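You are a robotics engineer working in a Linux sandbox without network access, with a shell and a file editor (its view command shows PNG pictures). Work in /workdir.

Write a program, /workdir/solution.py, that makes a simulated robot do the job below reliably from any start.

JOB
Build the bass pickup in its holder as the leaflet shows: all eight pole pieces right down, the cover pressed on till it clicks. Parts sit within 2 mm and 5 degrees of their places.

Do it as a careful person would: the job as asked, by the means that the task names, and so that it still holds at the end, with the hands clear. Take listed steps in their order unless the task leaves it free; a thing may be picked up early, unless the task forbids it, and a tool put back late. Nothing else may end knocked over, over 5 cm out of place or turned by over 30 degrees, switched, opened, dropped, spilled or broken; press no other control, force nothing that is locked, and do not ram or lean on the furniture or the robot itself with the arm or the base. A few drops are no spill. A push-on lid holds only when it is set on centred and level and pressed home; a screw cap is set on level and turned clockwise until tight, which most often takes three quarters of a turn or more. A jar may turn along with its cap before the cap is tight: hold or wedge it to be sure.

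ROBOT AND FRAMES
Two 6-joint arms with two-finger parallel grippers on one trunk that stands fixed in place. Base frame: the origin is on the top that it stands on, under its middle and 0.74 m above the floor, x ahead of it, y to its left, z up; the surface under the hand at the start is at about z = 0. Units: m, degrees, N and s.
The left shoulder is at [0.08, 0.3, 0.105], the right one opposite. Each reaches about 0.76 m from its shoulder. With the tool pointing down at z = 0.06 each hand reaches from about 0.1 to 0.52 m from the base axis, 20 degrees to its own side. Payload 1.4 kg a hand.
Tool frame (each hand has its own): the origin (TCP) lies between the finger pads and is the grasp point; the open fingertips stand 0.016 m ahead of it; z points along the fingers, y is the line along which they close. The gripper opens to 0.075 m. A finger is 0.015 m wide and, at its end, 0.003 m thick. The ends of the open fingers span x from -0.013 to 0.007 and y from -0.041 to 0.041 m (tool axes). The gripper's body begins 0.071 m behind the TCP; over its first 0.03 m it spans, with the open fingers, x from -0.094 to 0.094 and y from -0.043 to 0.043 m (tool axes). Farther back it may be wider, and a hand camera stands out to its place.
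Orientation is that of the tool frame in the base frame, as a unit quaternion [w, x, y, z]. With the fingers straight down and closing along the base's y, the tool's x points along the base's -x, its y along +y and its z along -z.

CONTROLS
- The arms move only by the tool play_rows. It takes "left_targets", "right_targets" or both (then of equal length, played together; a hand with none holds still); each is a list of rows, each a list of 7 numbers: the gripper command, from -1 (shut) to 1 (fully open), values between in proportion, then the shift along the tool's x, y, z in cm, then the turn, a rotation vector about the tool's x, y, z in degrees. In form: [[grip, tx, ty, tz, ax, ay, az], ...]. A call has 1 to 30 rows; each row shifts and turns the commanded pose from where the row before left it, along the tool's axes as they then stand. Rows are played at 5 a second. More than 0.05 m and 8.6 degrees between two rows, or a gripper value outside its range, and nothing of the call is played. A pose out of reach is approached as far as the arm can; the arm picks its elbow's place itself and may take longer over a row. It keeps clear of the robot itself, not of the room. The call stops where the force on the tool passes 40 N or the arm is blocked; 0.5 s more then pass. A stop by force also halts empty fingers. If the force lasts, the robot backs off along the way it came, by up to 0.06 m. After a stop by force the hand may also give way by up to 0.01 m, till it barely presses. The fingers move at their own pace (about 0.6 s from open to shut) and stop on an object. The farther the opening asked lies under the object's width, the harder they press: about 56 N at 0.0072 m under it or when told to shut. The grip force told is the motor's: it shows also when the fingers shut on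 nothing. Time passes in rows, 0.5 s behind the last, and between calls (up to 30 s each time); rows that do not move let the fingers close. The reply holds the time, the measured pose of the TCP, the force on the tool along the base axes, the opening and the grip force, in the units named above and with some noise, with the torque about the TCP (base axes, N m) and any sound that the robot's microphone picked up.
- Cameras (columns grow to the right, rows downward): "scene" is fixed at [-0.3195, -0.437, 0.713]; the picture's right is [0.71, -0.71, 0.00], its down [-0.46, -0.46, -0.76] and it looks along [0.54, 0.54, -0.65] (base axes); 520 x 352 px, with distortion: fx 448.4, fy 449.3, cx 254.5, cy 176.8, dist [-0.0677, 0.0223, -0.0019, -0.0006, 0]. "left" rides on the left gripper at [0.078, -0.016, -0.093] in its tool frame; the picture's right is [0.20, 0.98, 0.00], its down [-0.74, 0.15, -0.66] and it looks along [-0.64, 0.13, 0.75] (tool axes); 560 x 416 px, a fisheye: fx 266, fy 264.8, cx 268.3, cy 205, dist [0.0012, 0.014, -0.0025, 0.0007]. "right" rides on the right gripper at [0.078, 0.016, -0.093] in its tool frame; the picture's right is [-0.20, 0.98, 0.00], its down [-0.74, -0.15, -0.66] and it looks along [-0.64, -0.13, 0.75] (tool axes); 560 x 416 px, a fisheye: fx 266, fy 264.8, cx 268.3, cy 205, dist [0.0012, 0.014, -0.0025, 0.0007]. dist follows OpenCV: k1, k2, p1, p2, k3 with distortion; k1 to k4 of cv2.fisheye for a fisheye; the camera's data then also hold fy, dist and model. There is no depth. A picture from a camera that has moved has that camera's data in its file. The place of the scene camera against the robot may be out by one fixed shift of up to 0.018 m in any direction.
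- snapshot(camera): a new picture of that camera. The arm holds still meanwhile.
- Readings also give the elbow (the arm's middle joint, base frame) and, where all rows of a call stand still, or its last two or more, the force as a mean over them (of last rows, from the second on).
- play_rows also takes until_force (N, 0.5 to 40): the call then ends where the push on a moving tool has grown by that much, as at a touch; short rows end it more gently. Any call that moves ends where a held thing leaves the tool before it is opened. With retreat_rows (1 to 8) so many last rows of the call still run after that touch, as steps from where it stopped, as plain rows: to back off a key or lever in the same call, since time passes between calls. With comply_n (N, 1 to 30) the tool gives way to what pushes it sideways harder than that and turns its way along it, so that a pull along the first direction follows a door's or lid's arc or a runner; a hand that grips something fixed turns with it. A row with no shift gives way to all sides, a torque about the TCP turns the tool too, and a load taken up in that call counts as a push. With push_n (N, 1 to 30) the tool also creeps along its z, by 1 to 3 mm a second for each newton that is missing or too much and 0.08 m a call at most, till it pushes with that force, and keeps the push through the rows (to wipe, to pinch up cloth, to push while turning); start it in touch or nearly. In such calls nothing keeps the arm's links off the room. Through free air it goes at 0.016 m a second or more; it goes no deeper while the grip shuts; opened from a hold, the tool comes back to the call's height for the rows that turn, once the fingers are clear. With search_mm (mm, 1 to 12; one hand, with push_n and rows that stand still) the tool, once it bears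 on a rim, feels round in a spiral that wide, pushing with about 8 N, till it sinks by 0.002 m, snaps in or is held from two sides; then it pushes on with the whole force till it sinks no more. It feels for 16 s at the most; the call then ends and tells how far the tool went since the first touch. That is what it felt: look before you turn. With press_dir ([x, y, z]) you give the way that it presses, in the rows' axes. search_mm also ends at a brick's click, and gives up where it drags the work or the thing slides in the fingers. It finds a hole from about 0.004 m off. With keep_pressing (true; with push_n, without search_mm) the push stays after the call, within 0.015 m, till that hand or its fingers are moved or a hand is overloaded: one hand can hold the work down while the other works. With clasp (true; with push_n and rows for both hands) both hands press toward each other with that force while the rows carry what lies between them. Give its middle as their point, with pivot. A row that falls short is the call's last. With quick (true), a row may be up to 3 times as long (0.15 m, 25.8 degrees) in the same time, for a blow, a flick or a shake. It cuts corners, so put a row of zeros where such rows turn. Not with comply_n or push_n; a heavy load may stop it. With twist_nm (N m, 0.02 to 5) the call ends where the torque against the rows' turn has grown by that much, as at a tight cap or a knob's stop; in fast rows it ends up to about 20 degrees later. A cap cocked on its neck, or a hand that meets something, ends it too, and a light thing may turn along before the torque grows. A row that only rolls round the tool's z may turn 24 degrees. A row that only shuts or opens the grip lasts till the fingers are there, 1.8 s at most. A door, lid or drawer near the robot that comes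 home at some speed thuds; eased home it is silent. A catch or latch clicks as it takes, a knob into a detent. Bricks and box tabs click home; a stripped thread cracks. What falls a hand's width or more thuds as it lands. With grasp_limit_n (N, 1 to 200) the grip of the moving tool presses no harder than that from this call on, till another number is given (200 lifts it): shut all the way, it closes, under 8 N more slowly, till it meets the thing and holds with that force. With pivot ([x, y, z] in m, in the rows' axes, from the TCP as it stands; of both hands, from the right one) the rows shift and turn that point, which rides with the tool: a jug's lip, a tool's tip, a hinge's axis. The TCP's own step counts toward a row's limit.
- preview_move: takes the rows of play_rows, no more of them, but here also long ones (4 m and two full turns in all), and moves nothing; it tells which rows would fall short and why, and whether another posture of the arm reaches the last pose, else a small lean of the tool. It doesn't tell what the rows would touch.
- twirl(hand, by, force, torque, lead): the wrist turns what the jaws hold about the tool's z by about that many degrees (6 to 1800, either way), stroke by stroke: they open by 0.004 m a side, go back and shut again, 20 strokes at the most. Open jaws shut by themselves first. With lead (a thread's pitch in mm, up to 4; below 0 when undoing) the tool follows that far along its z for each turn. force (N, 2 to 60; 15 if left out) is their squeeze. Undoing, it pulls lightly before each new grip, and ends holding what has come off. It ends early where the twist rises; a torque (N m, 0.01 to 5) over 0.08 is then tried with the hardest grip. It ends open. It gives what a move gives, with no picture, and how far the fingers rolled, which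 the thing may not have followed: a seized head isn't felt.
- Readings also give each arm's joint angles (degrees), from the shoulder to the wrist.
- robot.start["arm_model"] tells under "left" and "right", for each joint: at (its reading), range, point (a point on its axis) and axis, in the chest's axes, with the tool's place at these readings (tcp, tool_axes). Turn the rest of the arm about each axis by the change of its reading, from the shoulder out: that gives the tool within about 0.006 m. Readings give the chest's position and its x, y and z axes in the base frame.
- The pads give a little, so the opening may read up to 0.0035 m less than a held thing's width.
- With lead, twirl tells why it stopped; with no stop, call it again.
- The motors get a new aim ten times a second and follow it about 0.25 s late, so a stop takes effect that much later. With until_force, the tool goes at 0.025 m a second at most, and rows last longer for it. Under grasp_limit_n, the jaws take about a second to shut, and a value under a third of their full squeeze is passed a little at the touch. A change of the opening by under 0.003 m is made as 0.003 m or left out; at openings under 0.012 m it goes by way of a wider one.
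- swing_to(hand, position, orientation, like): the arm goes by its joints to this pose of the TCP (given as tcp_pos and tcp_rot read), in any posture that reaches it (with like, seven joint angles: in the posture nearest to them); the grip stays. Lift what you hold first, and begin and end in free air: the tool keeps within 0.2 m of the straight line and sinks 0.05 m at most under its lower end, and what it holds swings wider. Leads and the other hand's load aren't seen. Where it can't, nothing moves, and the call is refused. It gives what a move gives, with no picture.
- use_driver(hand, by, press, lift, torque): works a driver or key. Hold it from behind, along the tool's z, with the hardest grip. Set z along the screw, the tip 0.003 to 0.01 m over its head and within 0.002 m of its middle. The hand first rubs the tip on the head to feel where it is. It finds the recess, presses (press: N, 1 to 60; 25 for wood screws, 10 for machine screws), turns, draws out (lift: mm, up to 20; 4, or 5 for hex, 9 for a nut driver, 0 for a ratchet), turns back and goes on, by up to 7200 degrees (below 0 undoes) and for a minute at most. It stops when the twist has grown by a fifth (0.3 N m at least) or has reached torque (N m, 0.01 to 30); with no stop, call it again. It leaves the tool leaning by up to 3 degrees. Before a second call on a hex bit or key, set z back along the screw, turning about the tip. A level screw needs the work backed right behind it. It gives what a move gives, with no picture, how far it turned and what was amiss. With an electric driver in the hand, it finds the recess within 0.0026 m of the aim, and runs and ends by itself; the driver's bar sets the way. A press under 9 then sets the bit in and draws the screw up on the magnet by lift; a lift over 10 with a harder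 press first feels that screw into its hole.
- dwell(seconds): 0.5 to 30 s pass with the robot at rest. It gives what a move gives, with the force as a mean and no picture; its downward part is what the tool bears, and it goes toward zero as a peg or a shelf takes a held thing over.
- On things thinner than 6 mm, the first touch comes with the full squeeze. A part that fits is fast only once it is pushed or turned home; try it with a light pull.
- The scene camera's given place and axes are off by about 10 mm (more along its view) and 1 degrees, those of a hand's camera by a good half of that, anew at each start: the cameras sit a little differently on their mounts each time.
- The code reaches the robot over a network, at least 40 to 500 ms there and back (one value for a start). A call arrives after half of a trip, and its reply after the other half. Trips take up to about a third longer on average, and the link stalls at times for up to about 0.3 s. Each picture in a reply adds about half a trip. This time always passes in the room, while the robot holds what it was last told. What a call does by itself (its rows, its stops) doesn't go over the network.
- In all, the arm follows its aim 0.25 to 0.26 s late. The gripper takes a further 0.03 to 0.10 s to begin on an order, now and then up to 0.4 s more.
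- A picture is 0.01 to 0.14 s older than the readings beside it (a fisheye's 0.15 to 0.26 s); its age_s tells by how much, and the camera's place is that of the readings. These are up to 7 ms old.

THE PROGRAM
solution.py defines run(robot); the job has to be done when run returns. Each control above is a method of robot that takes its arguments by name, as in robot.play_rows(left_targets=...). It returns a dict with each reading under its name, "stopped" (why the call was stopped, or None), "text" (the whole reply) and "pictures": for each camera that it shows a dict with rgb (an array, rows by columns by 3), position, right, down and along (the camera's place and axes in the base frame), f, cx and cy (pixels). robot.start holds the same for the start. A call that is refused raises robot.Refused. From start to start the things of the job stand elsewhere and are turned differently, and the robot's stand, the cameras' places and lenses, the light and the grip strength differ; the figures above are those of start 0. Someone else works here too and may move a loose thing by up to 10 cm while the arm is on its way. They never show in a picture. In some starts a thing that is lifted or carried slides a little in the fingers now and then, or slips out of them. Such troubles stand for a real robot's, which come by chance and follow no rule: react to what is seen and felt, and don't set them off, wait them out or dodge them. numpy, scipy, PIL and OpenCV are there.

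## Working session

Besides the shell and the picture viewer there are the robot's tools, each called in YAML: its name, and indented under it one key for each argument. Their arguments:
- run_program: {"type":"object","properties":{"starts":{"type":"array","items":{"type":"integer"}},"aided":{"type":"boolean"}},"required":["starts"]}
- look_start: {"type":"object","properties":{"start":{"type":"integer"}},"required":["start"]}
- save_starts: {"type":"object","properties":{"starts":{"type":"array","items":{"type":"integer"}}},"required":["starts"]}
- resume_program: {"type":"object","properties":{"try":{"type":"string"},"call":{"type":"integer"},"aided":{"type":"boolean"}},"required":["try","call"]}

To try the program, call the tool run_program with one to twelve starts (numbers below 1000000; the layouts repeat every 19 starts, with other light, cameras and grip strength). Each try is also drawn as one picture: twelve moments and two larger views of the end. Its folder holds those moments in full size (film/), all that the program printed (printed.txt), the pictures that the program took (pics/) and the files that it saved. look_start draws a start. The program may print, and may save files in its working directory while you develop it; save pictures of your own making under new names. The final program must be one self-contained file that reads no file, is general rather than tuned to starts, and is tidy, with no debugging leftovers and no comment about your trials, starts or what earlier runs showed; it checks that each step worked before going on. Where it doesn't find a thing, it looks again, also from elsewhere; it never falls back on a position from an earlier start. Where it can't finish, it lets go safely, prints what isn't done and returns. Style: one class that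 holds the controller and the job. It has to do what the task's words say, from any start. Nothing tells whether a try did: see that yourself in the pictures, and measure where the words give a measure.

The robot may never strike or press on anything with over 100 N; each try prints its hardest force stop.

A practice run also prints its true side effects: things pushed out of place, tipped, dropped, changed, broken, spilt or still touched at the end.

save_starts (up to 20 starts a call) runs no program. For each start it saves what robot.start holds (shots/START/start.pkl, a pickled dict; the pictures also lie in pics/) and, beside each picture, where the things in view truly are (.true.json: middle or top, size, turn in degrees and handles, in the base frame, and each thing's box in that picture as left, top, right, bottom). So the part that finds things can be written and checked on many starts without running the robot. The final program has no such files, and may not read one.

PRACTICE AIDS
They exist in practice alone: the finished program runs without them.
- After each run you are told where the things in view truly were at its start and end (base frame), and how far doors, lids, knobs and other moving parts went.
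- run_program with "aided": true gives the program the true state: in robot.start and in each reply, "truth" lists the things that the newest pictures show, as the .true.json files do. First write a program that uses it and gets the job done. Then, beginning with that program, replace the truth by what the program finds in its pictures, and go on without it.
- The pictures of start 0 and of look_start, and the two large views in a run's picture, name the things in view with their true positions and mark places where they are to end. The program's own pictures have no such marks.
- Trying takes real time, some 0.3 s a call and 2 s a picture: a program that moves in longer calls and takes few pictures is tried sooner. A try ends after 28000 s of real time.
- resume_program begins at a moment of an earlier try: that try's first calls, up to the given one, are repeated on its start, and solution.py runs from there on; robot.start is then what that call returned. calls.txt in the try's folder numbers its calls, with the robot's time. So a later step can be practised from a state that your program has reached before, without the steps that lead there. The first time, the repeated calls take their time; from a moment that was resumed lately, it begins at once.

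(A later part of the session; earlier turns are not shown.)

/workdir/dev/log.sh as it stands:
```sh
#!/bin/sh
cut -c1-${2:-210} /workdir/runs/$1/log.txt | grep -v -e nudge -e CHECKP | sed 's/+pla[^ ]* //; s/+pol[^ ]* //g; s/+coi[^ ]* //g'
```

run_program:
  starts: [5,3,4]
  aided: true

```text
start 5: the program ran to its end; ended at 866 s after 371 calls; force stops 0; side effects: none; picture: runs/020_start5/film.png
truly, at the start (base frame, m): pickup baseplate middle [0.299, 0.353, 0.023], turned -93.0 degrees; pickup coil middle [0.152, 0.275, 0.007], turned -107.0 degrees; pickup coil middle [0.422, 0.183, 0.007], turned -92.0 degrees; pole piece middle [0.181, -0.05, 0.011], turned 6.0 degrees; pole piece middle [0.115, -0.176, 0.011], turned 150.0 degrees; pole piece middle [0.32, -0.035, 0.015], turned -99.0 degrees; pole piece middle [0.315, -0.07, 0.015], turned -99.0 degrees; pole piece middle [0.309, -0.106, 0.015], turned -99.0 degrees; pole piece middle [0.303, -0.141, 0.015], turned -99.0 degrees; pickup cover middle [0.441, -0.077, 0.009], turned -85.0 degrees; plate rest middle [0.299, 0.353, 0.009], turned -93.0 degrees; pole block middle [0.29, -0.084, 0.006], turned -99.0 degrees; leaflet middle [0.602, 0.016, 0.133], turned -92.0 degrees
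truly, at the end (base frame, m): pickup baseplate middle [0.312, 0.125, 0.027], turned 90.0 degrees; pole piece middle [0.3, 0.154, 0.036], turned 170.0 degrees; pole piece middle [0.3, 0.135, 0.036], turned -36.0 degrees; pole piece middle [0.3, 0.116, 0.036], turned 81.0 degrees; pole piece middle [0.324, 0.154, 0.036], turned -165.0 degrees; pole piece middle [0.3, 0.097, 0.036], turned -57.0 degrees; pole piece middle [0.324, 0.116, 0.036], turned -37.0 degrees; pole piece middle [0.324, 0.097, 0.036], turned -40.0 degrees; pole piece middle [0.324, 0.135, 0.036], turned -8.0 degrees; pickup cover middle [0.312, 0.125, 0.035], turned -91.0 degrees; plate rest middle [0.299, 0.353, 0.009], turned -93.0 degrees; pole block middle [0.292, -0.087, 0.006], turned -100.0 degrees
Going on after a setback: a coil had to be moved nearer first.
Going on after a setback: the fingers did not get round the pole.
Going on after a setback: the fingers did not get round the pole.
Going on after a setback: the cover is gone.
Going on after a setback: the cover does not go in.

start 3: the program ran to its end; ended at 565 s after 262 calls; force stops 0; side effects: none; picture: runs/020_start3/film.png
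truly, at the start (base frame, m): pickup baseplate middle [0.184, 0.355, 0.023], turned -81.0 degrees; pickup coil middle [0.443, 0.218, 0.007], turned -90.0 degrees; pickup coil middle [0.181, 0.186, 0.007], turned 19.0 degrees; pole piece middle [0.299, 0.115, 0.011], turned -152.0 degrees; pole piece middle [0.187, 0.131, 0.011], turned 52.0 degrees; pole piece middle [0.223, 0.009, 0.011], turned -146.0 degrees; pole piece middle [0.087, 0.006, 0.011], turned -166.0 degrees; pole piece middle [0.227, 0.139, 0.011], turned 63.0 degrees; pole piece middle [0.319, 0.038, 0.015], turned -90.0 degrees; pole piece middle [0.46, 0.099, 0.011], turned -80.0 degrees; pole piece middle [0.319, -0.034, 0.015], turned -90.0 degrees; pickup cover middle [0.44, 0.001, 0.009], turned -109.0 degrees; leaflet middle [0.606, 0.161, 0.133], turned -89.0 degrees; plate rest middle [0.184, 0.355, 0.009], turned -81.0 degrees; pole block middle [0.297, 0.02, 0.006], turned -90.0 degrees
truly, at the end (base frame, m): pickup baseplate middle [0.312, 0.225, 0.027], turned 90.0 degrees; pole piece middle [0.299, 0.234, 0.036], turned -93.0 degrees; pole piece middle [0.299, 0.215, 0.036], turned 102.0 degrees; pole piece middle [0.299, 0.196, 0.036], turned -83.0 degrees; pole piece middle [0.323, 0.234, 0.036], turned -72.0 degrees; pole piece middle [0.299, 0.253, 0.036], turned 109.0 degrees; pole piece middle [0.323, 0.253, 0.036], turned -44.0 degrees; pole piece middle [0.323, 0.215, 0.036], turned -6.0 degrees; pole piece middle [0.323, 0.196, 0.036], turned -33.0 degrees; pickup cover middle [0.312, 0.225, 0.034], turned -90.0 degrees; plate rest middle [0.184, 0.355, 0.009], turned -81.0 degrees; pole block middle [0.297, 0.018, 0.006], turned -91.0 degrees; leaflet middle [0.606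, 0.161, 0.133], turned -89.0 degrees

start 4: the program ran to its end; ended at 695 s after 351 calls; force stops 0; side effects: none; picture: runs/020_start4/film.png
truly, at the start (base frame, m): pickup baseplate middle [0.222, 0.286, 0.023], turned -77.0 degrees; pickup coil middle [0.237, 0.459, 0.007], turned -146.0 degrees; pickup coil middle [0.427, 0.184, 0.007], turned -26.0 degrees; pole piece middle [0.233, 0.01, 0.011], turned 36.0 degrees; pole piece middle [0.33, 0.013, 0.011], turned 47.0 degrees; pole piece middle [0.271, -0.114, 0.015], turned -104.0 degrees; pole piece middle [0.129, -0.147, 0.011], turned -74.0 degrees; pole piece middle [0.33, -0.055, 0.015], turned -104.0 degrees; pole piece middle [0.322, -0.09, 0.015], turned -104.0 degrees; pole piece middle [0.313, -0.125, 0.015], turned -104.0 degrees; pole piece middle [0.305, -0.16, 0.015], turned -104.0 degrees; pickup cover middle [0.409, -0.041, 0.009], turned -81.0 degrees; leaflet middle [0.602, 0.234, 0.133], turned -91.0 degrees; plate rest middle [0.222, 0.286, 0.009], turned -77.0 degrees; pole block middle [0.296, -0.102, 0.006], turned -104.0 degrees
truly, at the end (base frame, m): pickup baseplate middle [0.312, 0.125, 0.027], turned -90.0 degrees; pole piece middle [0.3, 0.153, 0.036], turned 93.0 degrees; pole piece middle [0.3, 0.115, 0.036], turned 106.0 degrees; pole piece middle [0.324, 0.153, 0.036], turned -46.0 degrees; pole piece middle [0.299, 0.096, 0.036], turned -77.0 degrees; pole piece middle [0.3, 0.134, 0.036], turned -117.0 degrees; pole piece middle [0.323, 0.115, 0.036], turned -43.0 degrees; pole piece middle [0.324, 0.134, 0.036], turned -45.0 degrees; pole piece middle [0.323, 0.096, 0.036], turned -10.0 degrees; pickup cover middle [0.312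, 0.125, 0.034], turned -91.0 degrees; plate rest middle [0.222, 0.286, 0.009], turned -77.0 degrees; pole block middle [0.298, -0.104, 0.006], turned -104.0 degrees; leaflet middle [0.602, 0.234, 0.133], turned -91.0 degrees
Going on after a setback: a part slipped out of the fingers.
Going on after a setback: the pole does not go in.
```

```bash
cd /workdir; dev/log.sh 020_start5 200 | sed 's/\[T-E[^]]*\][^]]*\]//g' | grep -v -e 'settle' -e 'look [a-z]* *$' | head -190
```

```text
 19 survey ['cover', 'block', 'pole', 'pole', 'pole', 'pole', 'pole', 'pole', 'holder', 'coil', 'pole', 'plate', 'coil']
 19 === fill plate left lean 5.000 cost 1.134 [0.3  0.35 0.02] [0.31 0.12 0.02]
 25      lower 0.371
 25 lowered, left 0.371
 26 in hand [-1.51 -0.59 -0.38  0.25 -0.04 -0.23] opening 0.054
 30    look left *pla:0.69/4  
 32    look left *pla:0.55/1  
 35 touch: depth 0.629 miss [-0.11  0.49  0.   -0.07  0.32 -0.28] force [-4.3  1.4  3. ]
 36 pressed: depth [-0.26  1.02  2.6 ] force [-1.1  0.1 11.3]
 40 seated [-0.28  0.29  0.77  0.12  0.33  0.22]
 40 === fill coil left lean 5.000 cost 1.650 [0.42 0.18 0.  ] [0.3  0.12 0.03]
 45      lower 1.906
 47      lower -1.450
 49      lower 0.397
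 49 lowered, left 0.397
 50 in hand [-0.25  0.23 -0.43 -0.1  -0.46  0.53] opening 0.021
 53    look left *coi:0.83/6  
 57    look left *coi:0.84/0  
 59 touch: depth 4.482 miss [ 0.13  1.23  0.01  0.32  0.27 -0.07] force [-4.2  1.8  0.2]
 60 pressed: depth [0.38 0.21 6.83] force [-1.3  1.4  9.1]
 64 seated [-0.27 -0.02 -0.15  0.06 -0.04 -0.06]
 64 === fill coil left lean -28.000 cost 9.390 [ 0.15  0.27 -0.  ] [0.2  0.12 0.  ]
 70      lower 0.743
 70 lowered, left 0.743
 71 in hand [ 0.27 -0.37 -0.81 -0.14 -0.21 -0.11] opening 0.022
 80    look left hol:0.95/13  
 80 SETBACK a coil had to be moved nearer first
 80 === fill coil left lean 5.000 cost 0.978 [0.2  0.12 0.  ] [0.32 0.12 0.03]
 87      lower -0.508
 87 lowered, left -0.508
 88 in hand [-0.23  0.46  0.44 -0.1  -0.09  0.07] opening 0.021
 91    look left *coi:0.86/2   
 94    look left *coi:0.85/0  
 96 touch: depth 2.296 miss [ 0.15  0.79  0.   -0.18  0.35  0.33] force [-3.   1.9  0.8]
 97 pressed: depth [0.52 0.18 3.62] force [-1.2 -1.2  9.6]
101 seated [-0.32  0.15  0.03  0.38  0.04  0.18]
101 === fill pole left lean 5.000 cost 0.856 [ 0.13 -0.01  0.  ] [0.3  0.15 0.03]
110      lower 0.719
110 lowered, left 0.719
111 in hand [-0.08 -0.27 -0.84  0.05 -0.07 -0.  ] opening 0.008
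114    look left *pol:0.94/3   
116    look left *pol:0.87/0  
120 touch: depth 2.959 miss [-0.27  0.35  0.   -0.04  0.01  0.84] force [-1.9 -0.5  2.1]
121 pressed: depth [ 0.16 -0.79 12.97] force [ 0.4 -0.1  3.6]
125 seated [ 0.86  0.16  0.45  0.36  0.07 -0.89]
125 === fill pole left lean 5.000 cost 1.036 [ 0.18 -0.05  0.  ] [0.3  0.12 0.03]
130      lower 1.439
130 lowered, left 1.439
131 in hand [-0.98 -0.2  -1.55 -0.18  0.4  -0.  ] opening 0.008
134    look left *pol:0.88/1  
137    look left *pol:0.93/0  
138 touch: depth 3.363 miss [-0.51 -0.15  0.   -0.03  0.25  2.16] force [-1.5  1.8  1.7]
139 pressed: depth [-0.51 -1.67 13.42] force [ 0.  -0.9  3.9]
143 seated [ 0.2  -0.14  0.88  0.26  0.08 -2.02]
143 === fill pole left lean 10.000 cost 2.415 [ 0.27 -0.06  0.  ] [0.3  0.13 0.03]
148      lower -0.826
148 lowered, left -0.826
149 in hand [ 1.33  0.19  0.76 -0.19 -0.32  0.  ] opening 0.008
152    look left *pol:0.97/3   
154    look left *pol:0.93/1  
156 touch: depth 1.644 miss [-0.33  0.27  0.   -0.18  0.05  0.73] force [-1.6  1.3  2.2]
157 pressed: depth [-0.35 -0.94 11.2 ] force [-0.1 -0.6  3.6]
161 seated [-0.03  0.13 -0.1  -0.07  0.02 -0.8 ]
161 === fill pole left lean 10.000 cost 2.472 [ 0.32 -0.04  0.  ] [0.3  0.1  0.02]
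167      lower 1.706
169      lower -1.527
169 lowered, left -1.527
170 in hand [ 0.05  0.91  1.44  0.12 -0.04 -0.  ] opening 0.008
173    look left *pol:0.96/2   
175    look left *pol:0.91/0  
178 touch: depth 3.308 miss [-0.14  0.13  0.   -0.23  0.24 -0.82] force [-3.3  0.8  1.2]
179 pressed: depth [ 0.32 -0.95 10.46] force [ 0.1 -0.1  6.5]
183 seated [-0.01 -0.21 -0.15  0.37  0.03  0.87]
183 === fill pole left lean 10.000 cost 2.081 [ 0.11 -0.18  0.  ] [0.32 0.15 0.03]
187      lower 1.773
189      lower -3.661
191      lower 1.515
191 lowered, left 1.515
192 in hand [-0.5  -0.3  -1.52  0.3   0.36  0.  ] opening 0.008
195    look left *pol:0.71/3  
197    look left *pol:1.00/0  
199 touch: depth 3.363 miss [-0.94 -0.2   0.   -0.44  0.27 -0.53] force [-1.6 -0.3  1.5]
200 pressed: depth [-0.1  -0.52 13.49] force [0.  0.1 5. ]
204 seated [0.16 0.02 0.66 0.01 0.1  0.43]
204 === fill pole left lean 10.000 cost 2.301 [ 0.31 -0.07  0.  ] [0.32 0.12 0.03]
208      lower 2.676
210      lower 0.345
210 lowered, left 0.345
211 in hand [ 0.87  0.88 -0.34 -0.03 -0.14  0.  ] opening 0.008
214    look left *pol:0.80/2   
216    look left *pol:0.86/0  
219 touch: depth 2.849 miss [-0.    0.06  0.   -0.08  0.21  0.35] force [-3.5  0.9  0.2]
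220 pressed: depth [ 0.38 -0.47 12.63] force [ 2.3 -2.2  5.6]
224 seated [-0.07 -0.01 -0.37  0.07  0.03 -0.31]
224 === fill pole left lean 10.000 cost 3.010 [ 0.31 -0.11  0.  ] [0.32 0.1  0.03]
228      lower -2.200
230      lower -0.501
230 lowered, left -0.501
231 in hand [ 0.83 -0.2   0.31 -0.08  0.01 -0.  ] opening 0.008
234    look left *pol:0.77/2  
236    look left *pol:0.96/0  
238 touch: depth 2.872 miss [ 0.05  0.23  0.    0.1  -0.15  2.  ] force [-1.4  2.2  1.8]
239 pressed: depth [ 1.01  0.04 11.83] force [ 0.8 -0.7  6.5]
243 seated [-0.15  0.09 -0.56 -0.06 -0.06 -2.02]
243 === fill pole left lean 15.000 cost 3.627 [ 0.3  -0.14  0.  ] [0.32 0.13 0.03]
247      lower -3.116
249      lower 5.521
249 SETBACK the fingers did not get round the pole
249 === fill pole left lean 15.000 cost 3.778 [ 0.3  -0.14  0.  ] [0.32 0.13 0.03]
254      lower -3.069
256      lower 3.824
256 SETBACK the fingers did not get round the pole
256 === fill pole left lean 15.000 cost 3.815 [ 0.3  -0.14  0.  ] [0.32 0.13 0.03]
260      lower -0.019
260 lowered, left -0.019
261 in hand [-0.16  1.16 -0.08 -0.    0.09 -0.  ] opening 0.008
264    look left *pol:0.89/2  
267    look left *pol:0.91/1  
269 touch: depth 2.847 miss [ 0.14  0.16  0.   -0.09  0.16 -3.27] force [-1.5  1.   1.9]
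270 pressed: depth [ 0.45 -0.53 11.86] force [ 0.6 -0.5  3.9]
274 seated [-0.07 -0.04 -0.65  0.07  0.01  3.29]
274 === fill cover right lean 15.000 cost 3.977 [ 0.44 -0.08 -0.  ] [0.31 0.12 0.02]
278    look right cov:0.49/55  
278 SETBACK the cover is gone
280 === fill cover left lean 20.000 cost 4.978 [ 0.44 -0.08 -0.  ] [0.31 0.12 0.02]
284    look left cov:0.54/9  
287      lower 2.825
289      lower 1.225
289 lowered, left 1.225
290 in hand [ 0.24 -0.72 -1.27 -0.34 -0.07 -0.16] opening 0.052
294    look left *cov:0.60/6   
296    look left *cov:0.47/1  
299 touch: depth 0.251 miss [ 0.29 -0.05  0.   -0.18 -0.28  0.41] force [-4.6  2.4  3.8]
300 pressed: depth [ 0.5  -0.2   0.81] force [-1.8  0.7  9.9]
301    look left *cov:0.47/1  
303    look left *cov:0.52/1  
306 touch: depth 0.578 miss [ 0.44 -0.19  0.    0.16 -0.44  0.26] force [-2.7  0.9  3.8]
307 pressed: depth [ 0.28 -0.4   0.91] force [-0.1  0.3 10. ]
308    look left *cov:0.44/2  
310    look left *cov:0.55/3  
312 touch: depth 0.673 miss [ 0.48  0.11  0.    0.37 -0.44  0.26] force [-4.7  0.8  2.8]
313 pressed: depth [ 0.31 -0.61  1.11] force [-0.8  1.1  8.8]
314    look left *cov:0.52/3  
316    look left hol:0.99/14 *cov:0.53/2  
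318 touch: depth 0.805 miss [ 0.56  0.11  0.    0.49 -0.37  0.23] force [-3.6  3.7  2.6]
319 pressed: depth [0.63 0.28 1.23] force [0.6 0.9 9.8]
320    look left *cov:0.46/4  
322    look left *cov:0.50/5  
325 touch: depth 0.487 miss [ 0.3  -0.2   0.    0.36 -0.19  0.27] force [-1.7  1.7  3.6]
326 pressed: depth [-0.2  -0.76  1.38] force [ 0.  -0.4 10.4]
327    look left hol:0.98/15 *cov:0.45/5  
328 SETBACK the cover does not go in
335 === fill cover left lean 5.000 cost 1.550 [ 0.2  0.  -0. ] [0.31 0.12 0.02]
340      lower 1.098
340 lowered, left 1.098
341 in hand [-0.69  0.5  -1.1   0.03  0.24  0.87] opening 0.052
344    look left *cov:0.63/12  
347    look left *cov:0.46/1  
350 touch: depth 0.064 miss [ 0.36  0.47  0.   -0.33  0.29 -0.34] force [-2.8  2.8  3. ]
351 pressed: depth [-0.2   0.22  2.36] force [ 1.4 -0.5 10.4]
352    look left hol:0.97/15 *cov:0.35/83  
354    look left *cov:0.45/130  
358 touch: depth 1.856 miss [-0.11  0.21  0.   -0.06  0.76 -0.03] force [-0.1  1.8  2.3]
359 pressed: depth [0.1  0.82 7.2 ] force [-0.5 -0.3  7.1]
360 pressed: depth [-0.1   1.31  7.67] force [-1.1 -0.5 12.7]
361 pressed: depth 13 [-0.2   1.05  8.09] force [-1.7 -0.7 15. ]
362 pressed: depth 17 [-0.49  0.71  9.03] force [-0.1 -0.4 19.4]
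363 pressed: depth 21 [0.39 0.94 9.93] force [ 0.2 -0.4 23.2]
364 pressed: depth 25 [ 1.53 -0.71 13.58] force [ 1.  -1.5 25.9]
365 pressed: depth 29 [ 1.27 -1.54 14.76] force [ 0.1 -1.1 30.7]
369    look left +cov:0.76/13  
369 seated [ 0.77  0.03  0.89  0.08  0.74 -0.33]
371 real 1115.285 cpu 49.004 pics 77
```

View /workdir/runs/020_start5/film.png

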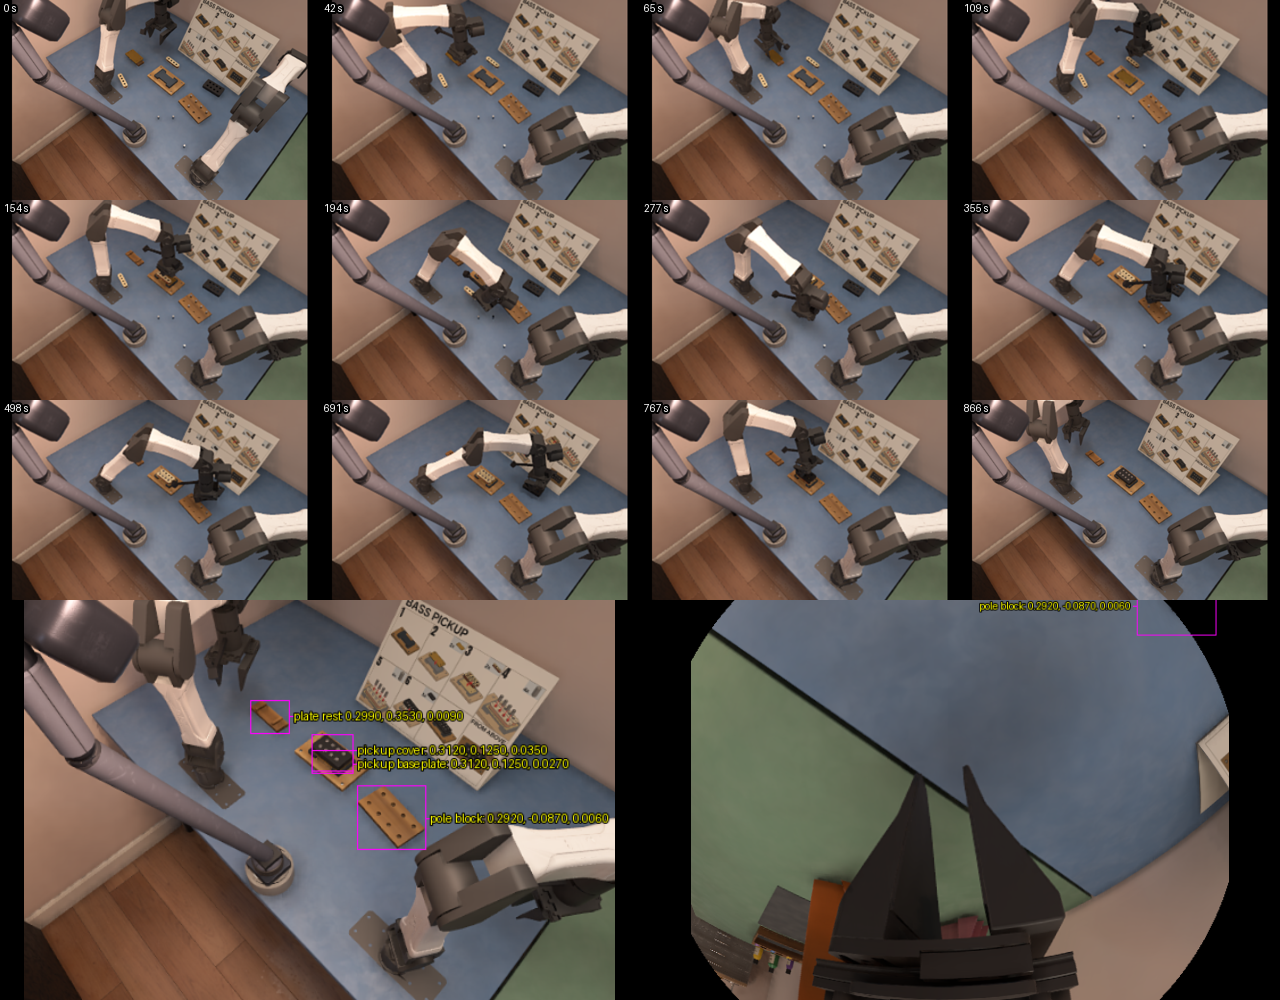

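```bash
cd /workdir && for r in 020_start3 020_start4; do echo "#### $r"; dev/log.sh $r 200 | sed 's/\[T-E[^]]*\][^]]*\]//g' | grep -v -e 'settle' -e 'look [a-z]* *$' -e 'lowered' -e 'lower ' -e 'in hand' | cut -c1-120; done
```

```text
#### 020_start3
 19 survey ['cover', 'block', 'pole', 'pole', 'holder', 'pole', 'pole', 'pole', 'coil', 'coil', 'pole', 'pole', 'pole']
 31 === fill plate left lean 0.000 cost 1.705 [0.18 0.36 0.02] [0.31 0.22 0.02]
 40    look left *pla:0.68/7  
 42    look left *pla:0.55/1  
 47 touch: depth 2.724 miss [-1.13  0.91  0.    0.27  0.66 -0.  ] force [-2.5  1.9  2. ]
 48 pressed: depth [-0.58  0.4   3.31] force [ 0.2 -0.6 11.9]
 52 seated [ 0.26 -0.18  0.56  0.08  0.22 -0.02]
 52 === fill coil left lean 5.000 cost 1.426 [ 0.18  0.19 -0.  ] [0.3  0.22 0.02]
 60    look left *coi:0.85/1  
 62    look left *coi:0.84/0  
 67 touch: depth 2.500 miss [-1.14 -0.11  0.    0.06  0.46  0.16] force [-2.1 -0.1  1.3]
 68 pressed: depth [-0.38 -0.46  6.93] force [-0.1 -0.3  6.8]
 72 seated [ 0.04 -0.13  0.13  0.11 -0.03 -0.06]
 72 === fill coil left lean 5.000 cost 1.818 [0.44 0.22 0.  ] [0.32 0.22 0.02]
 80    look left *coi:0.92/4  
 82    look left *coi:0.89/1  
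 85 touch: depth 3.812 miss [-1.22 -0.35  0.    0.14  0.26 -0.05] force [-2.3  0.   0.4]
 86 pressed: depth [-0.13 -0.81  4.82] force [ 2.5 -0.8 11.4]
 90 seated [-0.09 -0.2   0.43  0.22  0.07  0.07]
 90 === fill pole left lean 5.000 cost 0.759 [0.23 0.14 0.  ] [0.3  0.25 0.03]
 98    look left *pol:0.98/2   
100    look left *pol:1.00/0  
103 touch: depth 1.558 miss [-0.53  0.24  0.    0.09  0.04 -2.79] force [-2.8 -1.2  2.8]
104 pressed: depth [-0.14 -0.05  9.88] force [ 0.5 -0.9  3.1]
108 seated [-0.11  0.09 -0.41 -0.06 -0.02  2.73]
108 === fill pole left lean 5.000 cost 0.689 [ 0.19  0.13 -0.  ] [0.3  0.21 0.02]
117    look left *pol:1.00/3  
119    look left *pol:1.00/0  
123 touch: depth 3.618 miss [-1.26 -0.06  0.   -0.48  0.23 -2.52] force [-3.2 -0.1  1.7]
124 pressed: depth [-0.13 -0.5  12.02] force [ 0.3 -0.2  2.9]
128 seated [ 0.13  0.36  1.7  -0.25  0.05  2.52]
128 === fill pole left lean 5.000 cost 1.446 [0.22 0.01 0.  ] [0.3  0.2  0.02]
137    look left *pol:1.00/0  
139    look left *pol:0.94/0  
141 touch: depth 3.187 miss [-0.96  0.15  0.   -0.06  0.47 -0.01] force [-2.  -0.4  0.7]
142 pressed: depth [-0.3  -0.34 12.12] force [ 0.7 -0.5  2.7]
146 seated [-0.12  0.33 -0.21 -0.15 -0.06  0.05]
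146 === fill pole left lean 5.000 cost 1.712 [ 0.3   0.12 -0.  ] [0.3  0.23 0.02]
154    look left *pol:0.74/1   
156    look left *pol:0.79/1  
157 touch: depth 3.861 miss [-1.31  0.17  0.    0.14  0.57  0.09] force [-2.8 -0.2  1.6]
158 pressed: depth [ 0.35  0.53 11.7 ] force [ 0.3 -0.2  6.2]
162 seated [-0.01 -0.27 -0.4   0.28  0.06 -0.19]
162 === fill pole left lean 5.000 cost 1.683 [0.32 0.04 0.  ] [0.32 0.25 0.02]
171    look left *pol:0.94/1   
174    look left *pol:1.00/1  
175 touch: depth 3.097 miss [-0.72  0.    0.    0.5   0.08 -4.68] force [-1.3 -0.2  1.6]
176 pressed: depth [-0.07 -0.1  12.73] force [-0.1 -0.6  2.1]
180 seated [-0.18  0.33 -0.19 -0.34 -0.05  4.72]
180 === fill pole left lean 10.000 cost 1.759 [ 0.46  0.1  -0.  ] [0.32 0.21 0.02]
189    look left *pol:1.00/1   
191    look left *pol:1.00/0  
193 touch: depth 3.187 miss [-0.89  0.11  0.    0.05  0.2   1.82] force [-2.8 -0.3  1.1]
194 pressed: depth [-0.57 -0.36 11.78] force [ 0.8 -0.7  5.2]
198 seated [-0.14  0.14 -0.59 -0.07 -0.08 -1.74]
198 === fill pole left lean 5.000 cost 2.369 [ 0.32 -0.03  0.  ] [0.32 0.2  0.02]
206    look left *pol:0.99/6  
209    look left *pol:1.00/2  
210 touch: depth 2.455 miss [-0.35 -0.38  0.   -0.52  0.55 -2.16] force [-2.1  0.2  1.6]
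211 pressed: depth [ 0.22 -0.83 11.64] force [ 0.9 -1.1  3. ]
215 seated [-0.17  0.28 -0.59 -0.12 -0.13  2.25]
215 === fill pole left lean 10.000 cost 3.430 [0.09 0.01 0.  ] [0.32 0.23 0.02]
217    look left pol:0.54/2  
223    look left *pol:0.94/1  
226    look left *pol:1.00/0  
227 touch: depth 1.801 miss [-0.77  0.26  0.   -0.39  0.31 -5.14] force [-1.4  0.2  3.3]
228 pressed: depth [-0.56  0.65 10.93] force [0.7 0.3 3.2]
232 seated [-0.11  0.12 -0.42 -0.07 -0.08  5.21]
232 === fill cover left lean 5.000 cost 3.199 [0.44 0.   0.  ] [0.31 0.22 0.02]
246    look left *cov:0.54/1  
249    look left *cov:0.35/2  
252 touch: depth 2.917 miss [-0.35 -0.15  0.   -0.1   0.27 -0.26] force [-1.1 -0.7  1.9]
253 pressed: depth [-0.29  0.65 12.09] force [ 0.8 -0.5  3.5]
254 pressed: depth 13 [-0.15  1.14 13.88] force [ 0.8 -0.1 15. ]
255 pressed: depth 17 [ 0.16  1.74 14.39] force [-0.4  0.5 19.9]
256    >> heard: snap
256 pressed: depth 21 [ 1.13  1.01 16.32] force [-0.5  0.7 23.3]
260    look left +cov:0.70/14  
260 seated [ 0.85  0.04 -0.19 -0.    0.66  0.18]
262 real 778.356 cpu 40.494 pics 61
#### 020_start4
 19 survey ['block', 'cover', 'pole', 'pole', 'pole', 'pole', 'pole', 'pole', 'holder', 'pole', 'pole', 'coil', 'coil', 
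 19 === fill plate left lean 5.000 cost 1.168 [0.22 0.28 0.02] [0.31 0.12 0.02]
 27    look left *pla:0.66/0  
 29    look left *pla:0.57/2  
 36 touch: depth 1.052 miss [ 0.8  -0.46  0.   -0.08  0.18  0.46] force [-1.6  1.3  2.5]
 37 pressed: depth [ 0.2  -0.67  3.46] force [-0.3  0.5  9.2]
 41 seated [-0.15 -0.05  0.71  0.19  0.28 -0.38]
 41 === fill coil left lean 5.000 cost 0.672 [ 0.24  0.46 -0.  ] [0.3  0.12 0.03]
 49    look left *coi:0.90/1 pol:0.78/24  
 52    look left *coi:0.90/0  
 53 touch: depth 1.368 miss [ 0.35 -0.39  0.   -0.06  0.15  0.  ] force [-3.   1.2  0.8]
 54 pressed: depth [ 0.45 -0.99  7.38] force [-2.5  1.2  6.4]
 58 seated [-0.07 -0.1   0.31  0.13  0.07 -0.02]
 58 === fill coil left lean 5.000 cost 1.219 [0.43 0.18 0.  ] [0.32 0.12 0.02]
 64    >> stopped in row 6 (left hand): the held thing left the tool; the commanded pose is now the measured one
 64    STOP stopped in row 6 (left hand): the held thing left the tool; the commanded pose is now the measured one
 65 SETBACK a part slipped out of the fingers
 67 === fill coil left lean 25.000 cost 3.821 [ 0.43  0.18 -0.  ] [0.32 0.12 0.02]
 78    look left *coi:0.81/2   
 81    look left *coi:0.85/2  
 82 touch: depth 3.425 miss [ 0.14 -0.94  0.   -0.02  0.18 -0.16] force [-2.5  2.4 -0.3]
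 83 pressed: depth [ 0.3  -0.72  4.05] force [-0.5 -0.8 10.3]
 87 seated [-0.11 -0.23  0.17  0.1  -0.05 -0.06]
 87 === fill pole left lean 5.000 cost 0.922 [ 0.23  0.01 -0.  ] [0.3  0.15 0.03]
 96    look left *pol:0.81/2  
 99    look left *pol:0.73/2  
101 touch: depth 2.186 miss [-0.14  0.29  0.    0.19 -0.35  3.63] force [-1.7  1.8  2. ]
102 pressed: depth [ 0.47  0.67 11.68] force [ 0.2 -0.4  2.2]
106 seated [-0.09  0.11 -0.43 -0.1  -0.02 -3.68]
106 === fill pole left lean 5.000 cost 1.358 [0.33 0.01 0.  ] [0.3  0.11 0.02]
119    look left *pol:0.81/0   
121    look left *pol:0.86/0  
123 touch: depth 2.904 miss [-0.16  0.49  0.   -0.09 -0.   -0.52] force [-0.7  0.7  2.4]
124 pressed: depth [ 0.63 -0.41 12.72] force [ 0.3 -0.6  4.1]
128 seated [-0.05 -0.17 -0.44  0.24  0.07  0.44]
128 === fill pole left lean 10.000 cost 2.134 [ 0.13 -0.15 -0.  ] [0.3  0.1  0.02]
130    look left pol:0.48/3  
136    look left *pol:0.74/1  
139    look left *pol:0.78/1  
141 touch: depth 2.587 miss [0.4  0.05 0.   0.   0.08 2.7 ] force [-0.6  1.   1.7]
142 pressed: depth [ 0.97  0.12 12.23] force [0.9 0.3 5.4]
146 seated [-0.22  0.04 -0.6  -0.09 -0.04 -2.64]
146 === fill pole left lean 10.000 cost 2.577 [ 0.33 -0.05  0.  ] [0.3  0.13 0.02]
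154    look left *pol:0.70/1   
156    look left *pol:0.65/3  
158 touch: depth 4.144 miss [ 0.14  0.18  0.   -0.07  0.17 -1.25] force [-2.3  1.4  0.8]
159 pressed: depth [ 0.71  0.05 12.72] force [ 0.9 -0.6  4.5]
163 seated [-0.15 -0.08 -0.4  -0.04 -0.03  1.23]
163 === fill pole left lean 10.000 cost 2.271 [ 0.27 -0.11  0.  ] [0.32 0.15 0.03]
172    look left *pol:0.75/1  
174    look left *pol:0.71/0  
176 touch: depth 3.249 miss [-0.37  0.4   0.   -0.11 -0.05  2.38] force [-2.3  1.6  1.4]
177 pressed: depth [ 0.36 -0.08 13.27] force [ 0.6 -1.1  2.6]
181 seated [-0.17  0.07 -0.83 -0.08 -0.06 -2.46]
181 === fill pole left lean 10.000 cost 2.463 [ 0.32 -0.09  0.  ] [0.32 0.11 0.03]
191    look left *pol:0.78/1   
194    look left *pol:0.81/1  
195 touch: depth 1.708 miss [ 0.37  0.59  0.   -0.13  0.29  0.9 ] force [-1.2  0.5  2.9]
196 pressed: depth [ 0.55  0.8  11.02] force [ 1.1 -1.   5.6]
200 seated [-0.07  0.01 -0.68  0.1  -0.01 -0.84]
200 === fill pole left lean 10.000 cost 3.198 [ 0.31 -0.13  0.  ] [0.32 0.13 0.03]
211    look left *pol:0.81/0  
213    look left *pol:0.67/0  
215 touch: depth 1.927 miss [ 0.18  0.22  0.   -0.12 -0.13  0.16] force [-1.3  0.1  2.8]
216 pressed: depth [ 0.19 -0.14 11.08] force [ 1.  -0.7  4.8]
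220 seated [-0.06 -0.19 -0.17  0.22 -0.05 -0.12]
220 === fill pole right lean 10.000 cost 3.430 [ 0.3  -0.16  0.  ] [0.32 0.1  0.03]
230    look right cov:0.98/14 *pol:0.74/1  
234    look right hol:0.94/15 *pol:0.59/2  
236 touch: depth 0.515 miss [ 0.7   1.73  0.   -0.88 -0.4  -2.24] force [0.1 1.  4.8]
237 pressed: depth [1.01 1.72 0.04] force [1.9 3.3 7.4]
238    look right *pol:0.62/1  
241    look right hol:0.94/13 *pol:0.62/1  
248 touch: depth 0.386 miss [ 1.18  0.68  0.   -1.22  0.17  3.98] force [0.8 2.  4.6]
249 pressed: depth [0.9  1.09 0.1 ] force [2.9 5.4 9. ]
250    look right *pol:0.52/1  
254    look right *pol:0.65/1  
262 touch: depth 0.281 miss [ 3.15 -1.61  0.   -2.22 -0.28  2.15] force [-2.1 -2.9  4. ]
263 pressed: depth [ 1.71 -0.93 -0.08] force [1.8 3.5 7.9]
264    look right *pol:0.59/1  
267    look right *pol:0.63/1  
275 touch: depth 0.032 miss [ 0.76  1.6   0.   -2.11  1.02 -4.39] force [-0.4 -0.5  5.5]
276 pressed: depth [-0.35  2.22 -0.1 ] force [2.7 2.2 7.7]
277    look right *pol:0.54/1  
281    look right *pol:0.45/0  
289 touch: depth 0.212 miss [ 0.67 -4.23  0.   -3.74  1.55 16.96] force [-0.8 -2.7  4.3]
290 pressed: depth [ 0.62 -4.12 -0.19] force [4.7 7.6 8.6]
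291    look right *pol:0.58/1  
292 SETBACK the pole does not go in
299 === fill pole left lean 5.000 cost 1.902 [ 0.24 -0.   -0.  ] [0.32 0.1  0.03]
308    look left *pol:0.63/1  
311    look left *pol:0.74/2  
314 touch: depth 2.552 miss [-0.24  0.75  0.   -0.37  0.04 -0.82] force [-4.1  1.3  0.6]
315 pressed: depth [-0.03 -0.   13.78] force [-0.5  0.4  3.7]
319 seated [-0.12 -0.16 -0.75  0.13 -0.05  0.81]
319 === fill cover left lean 10.000 cost 2.714 [ 0.41 -0.04  0.  ] [0.31 0.12 0.02]
334    look left *cov:0.48/1  
336    look left *cov:0.34/1  
341 touch: depth 4.035 miss [ 0.44  0.28  0.    0.03 -0.39  0.57] force [-1.9  0.8  1.3]
342 pressed: depth [ 1.04  0.05 12.41] force [ 1.  -0.8  4.8]
343 pressed: depth 13 [ 1.59  0.3  14.34] force [ 0.4 -0.9 16.5]
344 pressed: depth 17 [ 1.53  0.42 14.95] force [-0.7  0.4 20.7]
345    >> heard: snap
345 pressed: depth 21 [ 2.15  0.04 16.54] force [-1.5  1.4 23.6]
349    look left +cov:0.62/16  
349 seated [ 0.73 -0.27  0.22  0.01  0.62 -0.4 ]
351 real 928.041 cpu 44.361 pics 71
```

```bash
cd /workdir && awk '$1>=220 && $1<=292' runs/020_start4/log.txt | cut -c1-200 | sed 's/+pla[^ ]* //; s/+pol[^ ]* //g; s/+coi[^ ]* //g' | head -120
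```

```text
220    look left [T-E [0.86 0.3  0.16] tilt 0/0.3] 
220 seated [-0.06 -0.19 -0.17  0.22 -0.05 -0.12]
220 CHECKPOINT
220 === fill pole right lean 10.000 cost 3.430 [ 0.3  -0.16  0.  ] [0.32 0.1  0.03]
223    look right [T-E [0.85 0.32 0.17] tilt 0/0.3] 
224      settle 0 [-0.89  1.46  0.   -0.22  0.22  0.26] h 12.4
225        nudge [ 0.    0.    0.    0.    0.   -2.12] err [-0.09 -0.03  0.02 -0.01 -0.   -0.32]
225      settle 1 [-0.05  0.9   0.   -0.44 -0.04  2.11] h 12.6
226      lower -0.438
226 lowered, left -0.438
227 in hand [ 0.56  0.85  0.47 -0.39  0.04 -0.  ] opening 0.008
230    look right cov:0.98/14 *pol:0.74/1 [T-E [0.91 0.12 0.27] tilt 2/1.8] 
231      settle 0 [-4.93 -1.25 -0.   -0.65  0.71  0.53] h 9.0
232        nudge [ 0.    0.    0.    0.   -0.89 -9.1 ] err [-0.07 -0.05 -0.98 -0.06  0.   -0.11]
232      settle 1 [ 0.74  2.61 -0.    0.1  -0.27  9.55] h 5.1
233        nudge [0.   0.   0.   0.   2.17 8.62] err [-0.02  0.06 -0.43  0.07 -0.27  0.12]
233      settle 2 [ 0.46  1.21 -0.   -0.66 -0.55  0.93] h 2.5
234    look right hol:0.94/15 *pol:0.59/2 [T-E [1.19 0.13 0.84] tilt 1/1.3] 
234      settle 0 [ 0.53  1.12 -0.   -0.77 -0.57  0.97] h 2.1
235        nudge [0.   0.   0.   0.   0.65 2.94] err [ 0.07  0.27 -0.35 -0.19 -0.24 -0.08]
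235      settle 1 [ 0.06 -0.12 -0.   -1.11 -0.33 -2.18] h 2.7
236 touch: depth 0.515 miss [ 0.7   1.73  0.   -0.88 -0.4  -2.24] force [0.1 1.  4.8]
237 pressed: depth [1.01 1.72 0.04] force [1.9 3.3 7.4]
238    look right *pol:0.62/1 [T-E [ 0.91 -0.44  0.43] tilt 1/1.2] 
239      settle 0 [ 0.62  2.98 -0.   -1.19 -0.38 -2.12] h 8.0
240        nudge [0.   0.   0.   0.   1.56 6.2 ] err [ 0.01 -0.   -0.38  0.23 -0.35  0.2 ]
240      settle 1 [-0.45  0.5  -0.   -2.03 -0.21 -8.18] h 6.0
241    look right hol:0.94/13 *pol:0.62/1 [T-E [0.61 0.13 0.74] tilt 2/2.5] 
241      settle 0 [-0.92  0.22 -0.   -1.95 -0.09 -8.23] h 5.2
242        nudge [ 0.   0.   0.   0.   0.  -1.1] err [ 0.07  0.07 -0.13  0.14  0.06 -0.2 ]
242      settle 1 [ 0.48 -0.42 -0.   -2.04 -0.25 -7.47] h 5.3
243        nudge [ 0.    0.    0.    0.   -0.25 -0.28] err [ 0.05  0.09 -0.38  0.23 -0.03 -0.08]
243      settle 2 [ 0.22  0.09 -0.   -1.91 -0.02 -7.28] h 4.4
244        nudge [0.   0.   0.   0.   0.   0.27] err [ 0.08  0.02 -0.99  0.5  -0.01 -0.23]
245      settle 3 [ 3.14  4.08 -0.   -1.61 -0.16 -7.83] h 6.7
246        nudge [  0.     0.    -4.27   0.    -3.84 -19.86] err [-0.07  0.13 -1.05  0.02  0.35 -0.15]
246      settle 4 [ 2.04  1.21 -0.   -0.8  -0.   12.15] h 20.3
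247        nudge [0.   0.   0.   0.   1.56 8.17] err [-0.   -0.05 -0.38 -0.07 -0.16  0.16]
247      settle 5 [ 0.1   0.35 -0.   -1.33  0.23  4.08] h 19.1
248 touch: depth 0.386 miss [ 1.18  0.68  0.   -1.22  0.17  3.98] force [0.8 2.  4.6]
249 pressed: depth [0.9  1.09 0.1 ] force [2.9 5.4 9. ]
250    look right *pol:0.52/1 [T-E [1.36 0.13 0.31] tilt 1/1.3] 
251      settle 0 [ 1.68  2.39 -0.   -1.42  0.33  4.03] h 5.4
252        nudge [0.   0.   0.   0.   1.65 7.81] err [-0.07 -0.06  0.04  0.07 -0.34  0.21]
252      settle 1 [-1.4   0.46 -0.   -2.15  0.62 -3.5 ] h 5.1
253        nudge [ 0.    0.    0.    0.    0.21 -0.99] err [ 0.03 -0.01 -0.02  0.02 -0.2   0.12]
253      settle 2 [-0.07  0.39 -0.   -2.12  0.39 -2.48] h 4.9
254    look right *pol:0.65/1 [T-E [ 1.32 -0.05  0.71] tilt 2/2.5] 
254      settle 0 [-0.39  0.97 -0.   -1.98  0.47 -2.47] h 4.3
255        nudge [0.   0.   0.   0.   0.48 1.17] err [ 0.11  0.08 -0.42 -0.07 -0.08 -0.08]
255      settle 1 [ 1.41  0.45 -0.   -2.13  0.31 -3.91] h 3.0
256        nudge [0.   0.   0.   0.   0.18 2.33] err [-0.02 -0.02  0.07  0.03 -0.09  0.04]
256      settle 2 [-0.63  0.2  -0.   -2.23  0.66 -6.12] h 3.2
257        nudge [ 0.    0.    0.    0.    0.   -0.78] err [-0.09  0.02 -0.07 -0.02  0.    0.02]
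257      settle 3 [-0.56  0.86 -0.   -2.21  0.5  -5.24] h 3.1
258        nudge [0.  0.  0.  0.  0.4 0.7] err [ 0.02  0.03 -0.35  0.02  0.11  0.11]
259      settle 4 [ 2.38  3.2  -0.   -2.13 -0.06 -5.86] h 9.6
260        nudge [  0.     0.    -4.22   0.    -4.46 -22.77] err [ 0.02 -0.07 -1.61 -0.09  0.47 -0.06]
260      settle 5 [ 4.03  0.71 -0.   -1.13 -0.2  16.99] h 20.9
261        nudge [ 0.    0.    0.    0.    2.54 14.55] err [ 0.    0.02 -0.35  0.05 -0.26  0.05]
261      settle 6 [ 1.89 -1.7  -0.   -2.31 -0.23  2.27] h 19.5
262 touch: depth 0.281 miss [ 3.15 -1.61  0.   -2.22 -0.28  2.15] force [-2.1 -2.9  4. ]
263 pressed: depth [ 1.71 -0.93 -0.08] force [1.8 3.5 7.9]
264    look right *pol:0.59/1 [T-E [0.97 0.   0.23] tilt 2/2.5] 
265      settle 0 [ 3.56 -0.3  -0.   -2.4  -0.03  2.04] h 5.3
266        nudge [0.   0.   0.   0.   0.   4.32] err [-0.04 -0.01  0.   -0.01  0.08  0.12]
266      settle 1 [-0.17 -0.03 -0.   -2.48  0.67 -1.99] h 5.3
267    look right *pol:0.63/1 [T-E [ 1.02 -0.48  0.29] tilt 2/2.9] 
267      settle 0 [-0.74  0.51 -0.   -2.3   0.77 -1.96] h 4.7
268        nudge [0.   0.   0.   0.   0.25 0.  ] err [ 0.11  0.1  -0.33 -0.12 -0.14 -0.02]
268      settle 1 [ 1.06  0.13 -0.   -2.34  0.67 -2.16] h 4.0
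269        nudge [0.   0.   0.   0.   0.   1.26] err [ 0.01  0.01 -0.01  0.02  0.   -0.14]
269      settle 2 [-0.15  0.28 -0.   -2.34  0.91 -3.51] h 4.0
270        nudge [ 0.    0.    0.    0.    0.   -0.21] err [ 0.08  0.02 -0.08 -0.01 -0.11 -0.11]
270      settle 3 [ 0.48  0.23 -0.   -2.25  0.96 -3.5 ] h 3.7
271        nudge [0.   0.   0.   0.   0.   0.55] err [-0.09 -0.01 -0.01  0.    0.1  -0.05]
271      settle 4 [-0.58  0.63 -0.   -2.32  0.97 -3.97] h 3.7
272        nudge [0.   0.   0.   0.   0.29 0.29] err [ 0.03 -0.01 -0.01  0.   -0.28  0.1 ]
272      settle 5 [-0.42  0.47 -0.   -2.3   1.02 -4.2 ] h 3.6
273        nudge [0.   0.   0.   0.   0.21 0.2 ] err [ 0.07  0.02 -0.47 -0.02 -0.22  0.1 ]
274      settle 6 [ 0.03  1.98 -0.   -2.17  0.94 -4.26] h 9.1
275 touch: depth 0.032 miss [ 0.76  1.6   0.   -2.11  1.02 -4.39] force [-0.4 -0.5  5.5]
276 pressed: depth [-0.35  2.22 -0.1 ] force [2.7 2.2 7.7]
277    look right *pol:0.54/1 [T-E [1.49 0.24 0.24] tilt 2/2.5] 
278      settle 0 [-0.05  2.47 -0.   -2.43  1.24 -4.25] h 5.1
279        nudge [0.   0.   0.   0.   1.22 4.15] err [ 0.01 -0.01 -0.02  0.01  0.18  0.05]
279      settle 1 [ 0.83 -0.42 -0.   -3.3   0.87 -8.47] h 4.9
280        nudge [ 0.    0.    0.    0.   -0.28  0.  ] err [-0.01 -0.01 -0.11  0.   -0.03 -0.  ]
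280      settle 2 [-0.03  0.65 -0.   -3.06  1.11 -8.41] h 4.3
281    look right *pol:0.45/0 [T-E [1.24 0.29 1.14] tilt 3/3.6] 
281      settle 0 [-0.61  1.05 -0.   -3.    1.12 -8.38] h 3.9
282        nudge [0.   0.   0.   0.   0.47 0.87] err [ 0.04  0.17 -0.22 -0.14 -0.12 -0.32]
282      settle 1 [ 0.01  0.07 -0.   -3.26  1.1  -9.67] h 4.4
283        nudge [ 0.    0.    0.    0.    0.   -0.02] err [-0.01  0.   -0.01  0.01 -0.   -0.02]
283      settle 2 [-0.09  0.18 -0.   -3.26  1.09 -9.64] h 4.3
284        nudge [ 0.    0.    0.    0.    0.   -0.13] err [ 0.   -0.   -0.1  -0.    0.   -0.03]
284      settle 3 [ 0.23  0.49 -0.   -3.22  1.05 -9.55] h 3.8
285        nudge [0.   0.   0.   0.   0.17 0.84] err [ 0.04  0.07 -0.3  -0.02 -0.15  0.24]
285      settle 4 [  0.7    1.    -0.    -3.16   1.08 -10.15] h 3.0
286        nudge [0.   0.   0.   0.   0.37 2.11] err [-0.07 -0.05 -0.28  0.01  0.15 -0.09]
287      settle 5 [  1.82   1.43  -0.    -3.31   0.95 -12.42] h 16.2
288        nudge [  0.     0.     0.    -3.9   -5.38 -29.37] err [ 0.   -0.08 -0.11  0.1   0.28 -0.17]
288      settle 6 [ 0.27 -4.17 -0.   -3.81  1.5  17.02] h 17.3
289 touch: depth 0.212 miss [ 0.67 -4.23  0.   -3.74  1.55 16.96] force [-0.8 -2.7  4.3]
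290 pressed: depth [ 0.62 -4.12 -0.19] force [4.7 7.6 8.6]
291    look right *pol:0.58/1 [T-E [1.33 0.42 0.16] tilt 4/4.4] 
292 SETBACK the pole does not go in
292 CHECKPOINT
```

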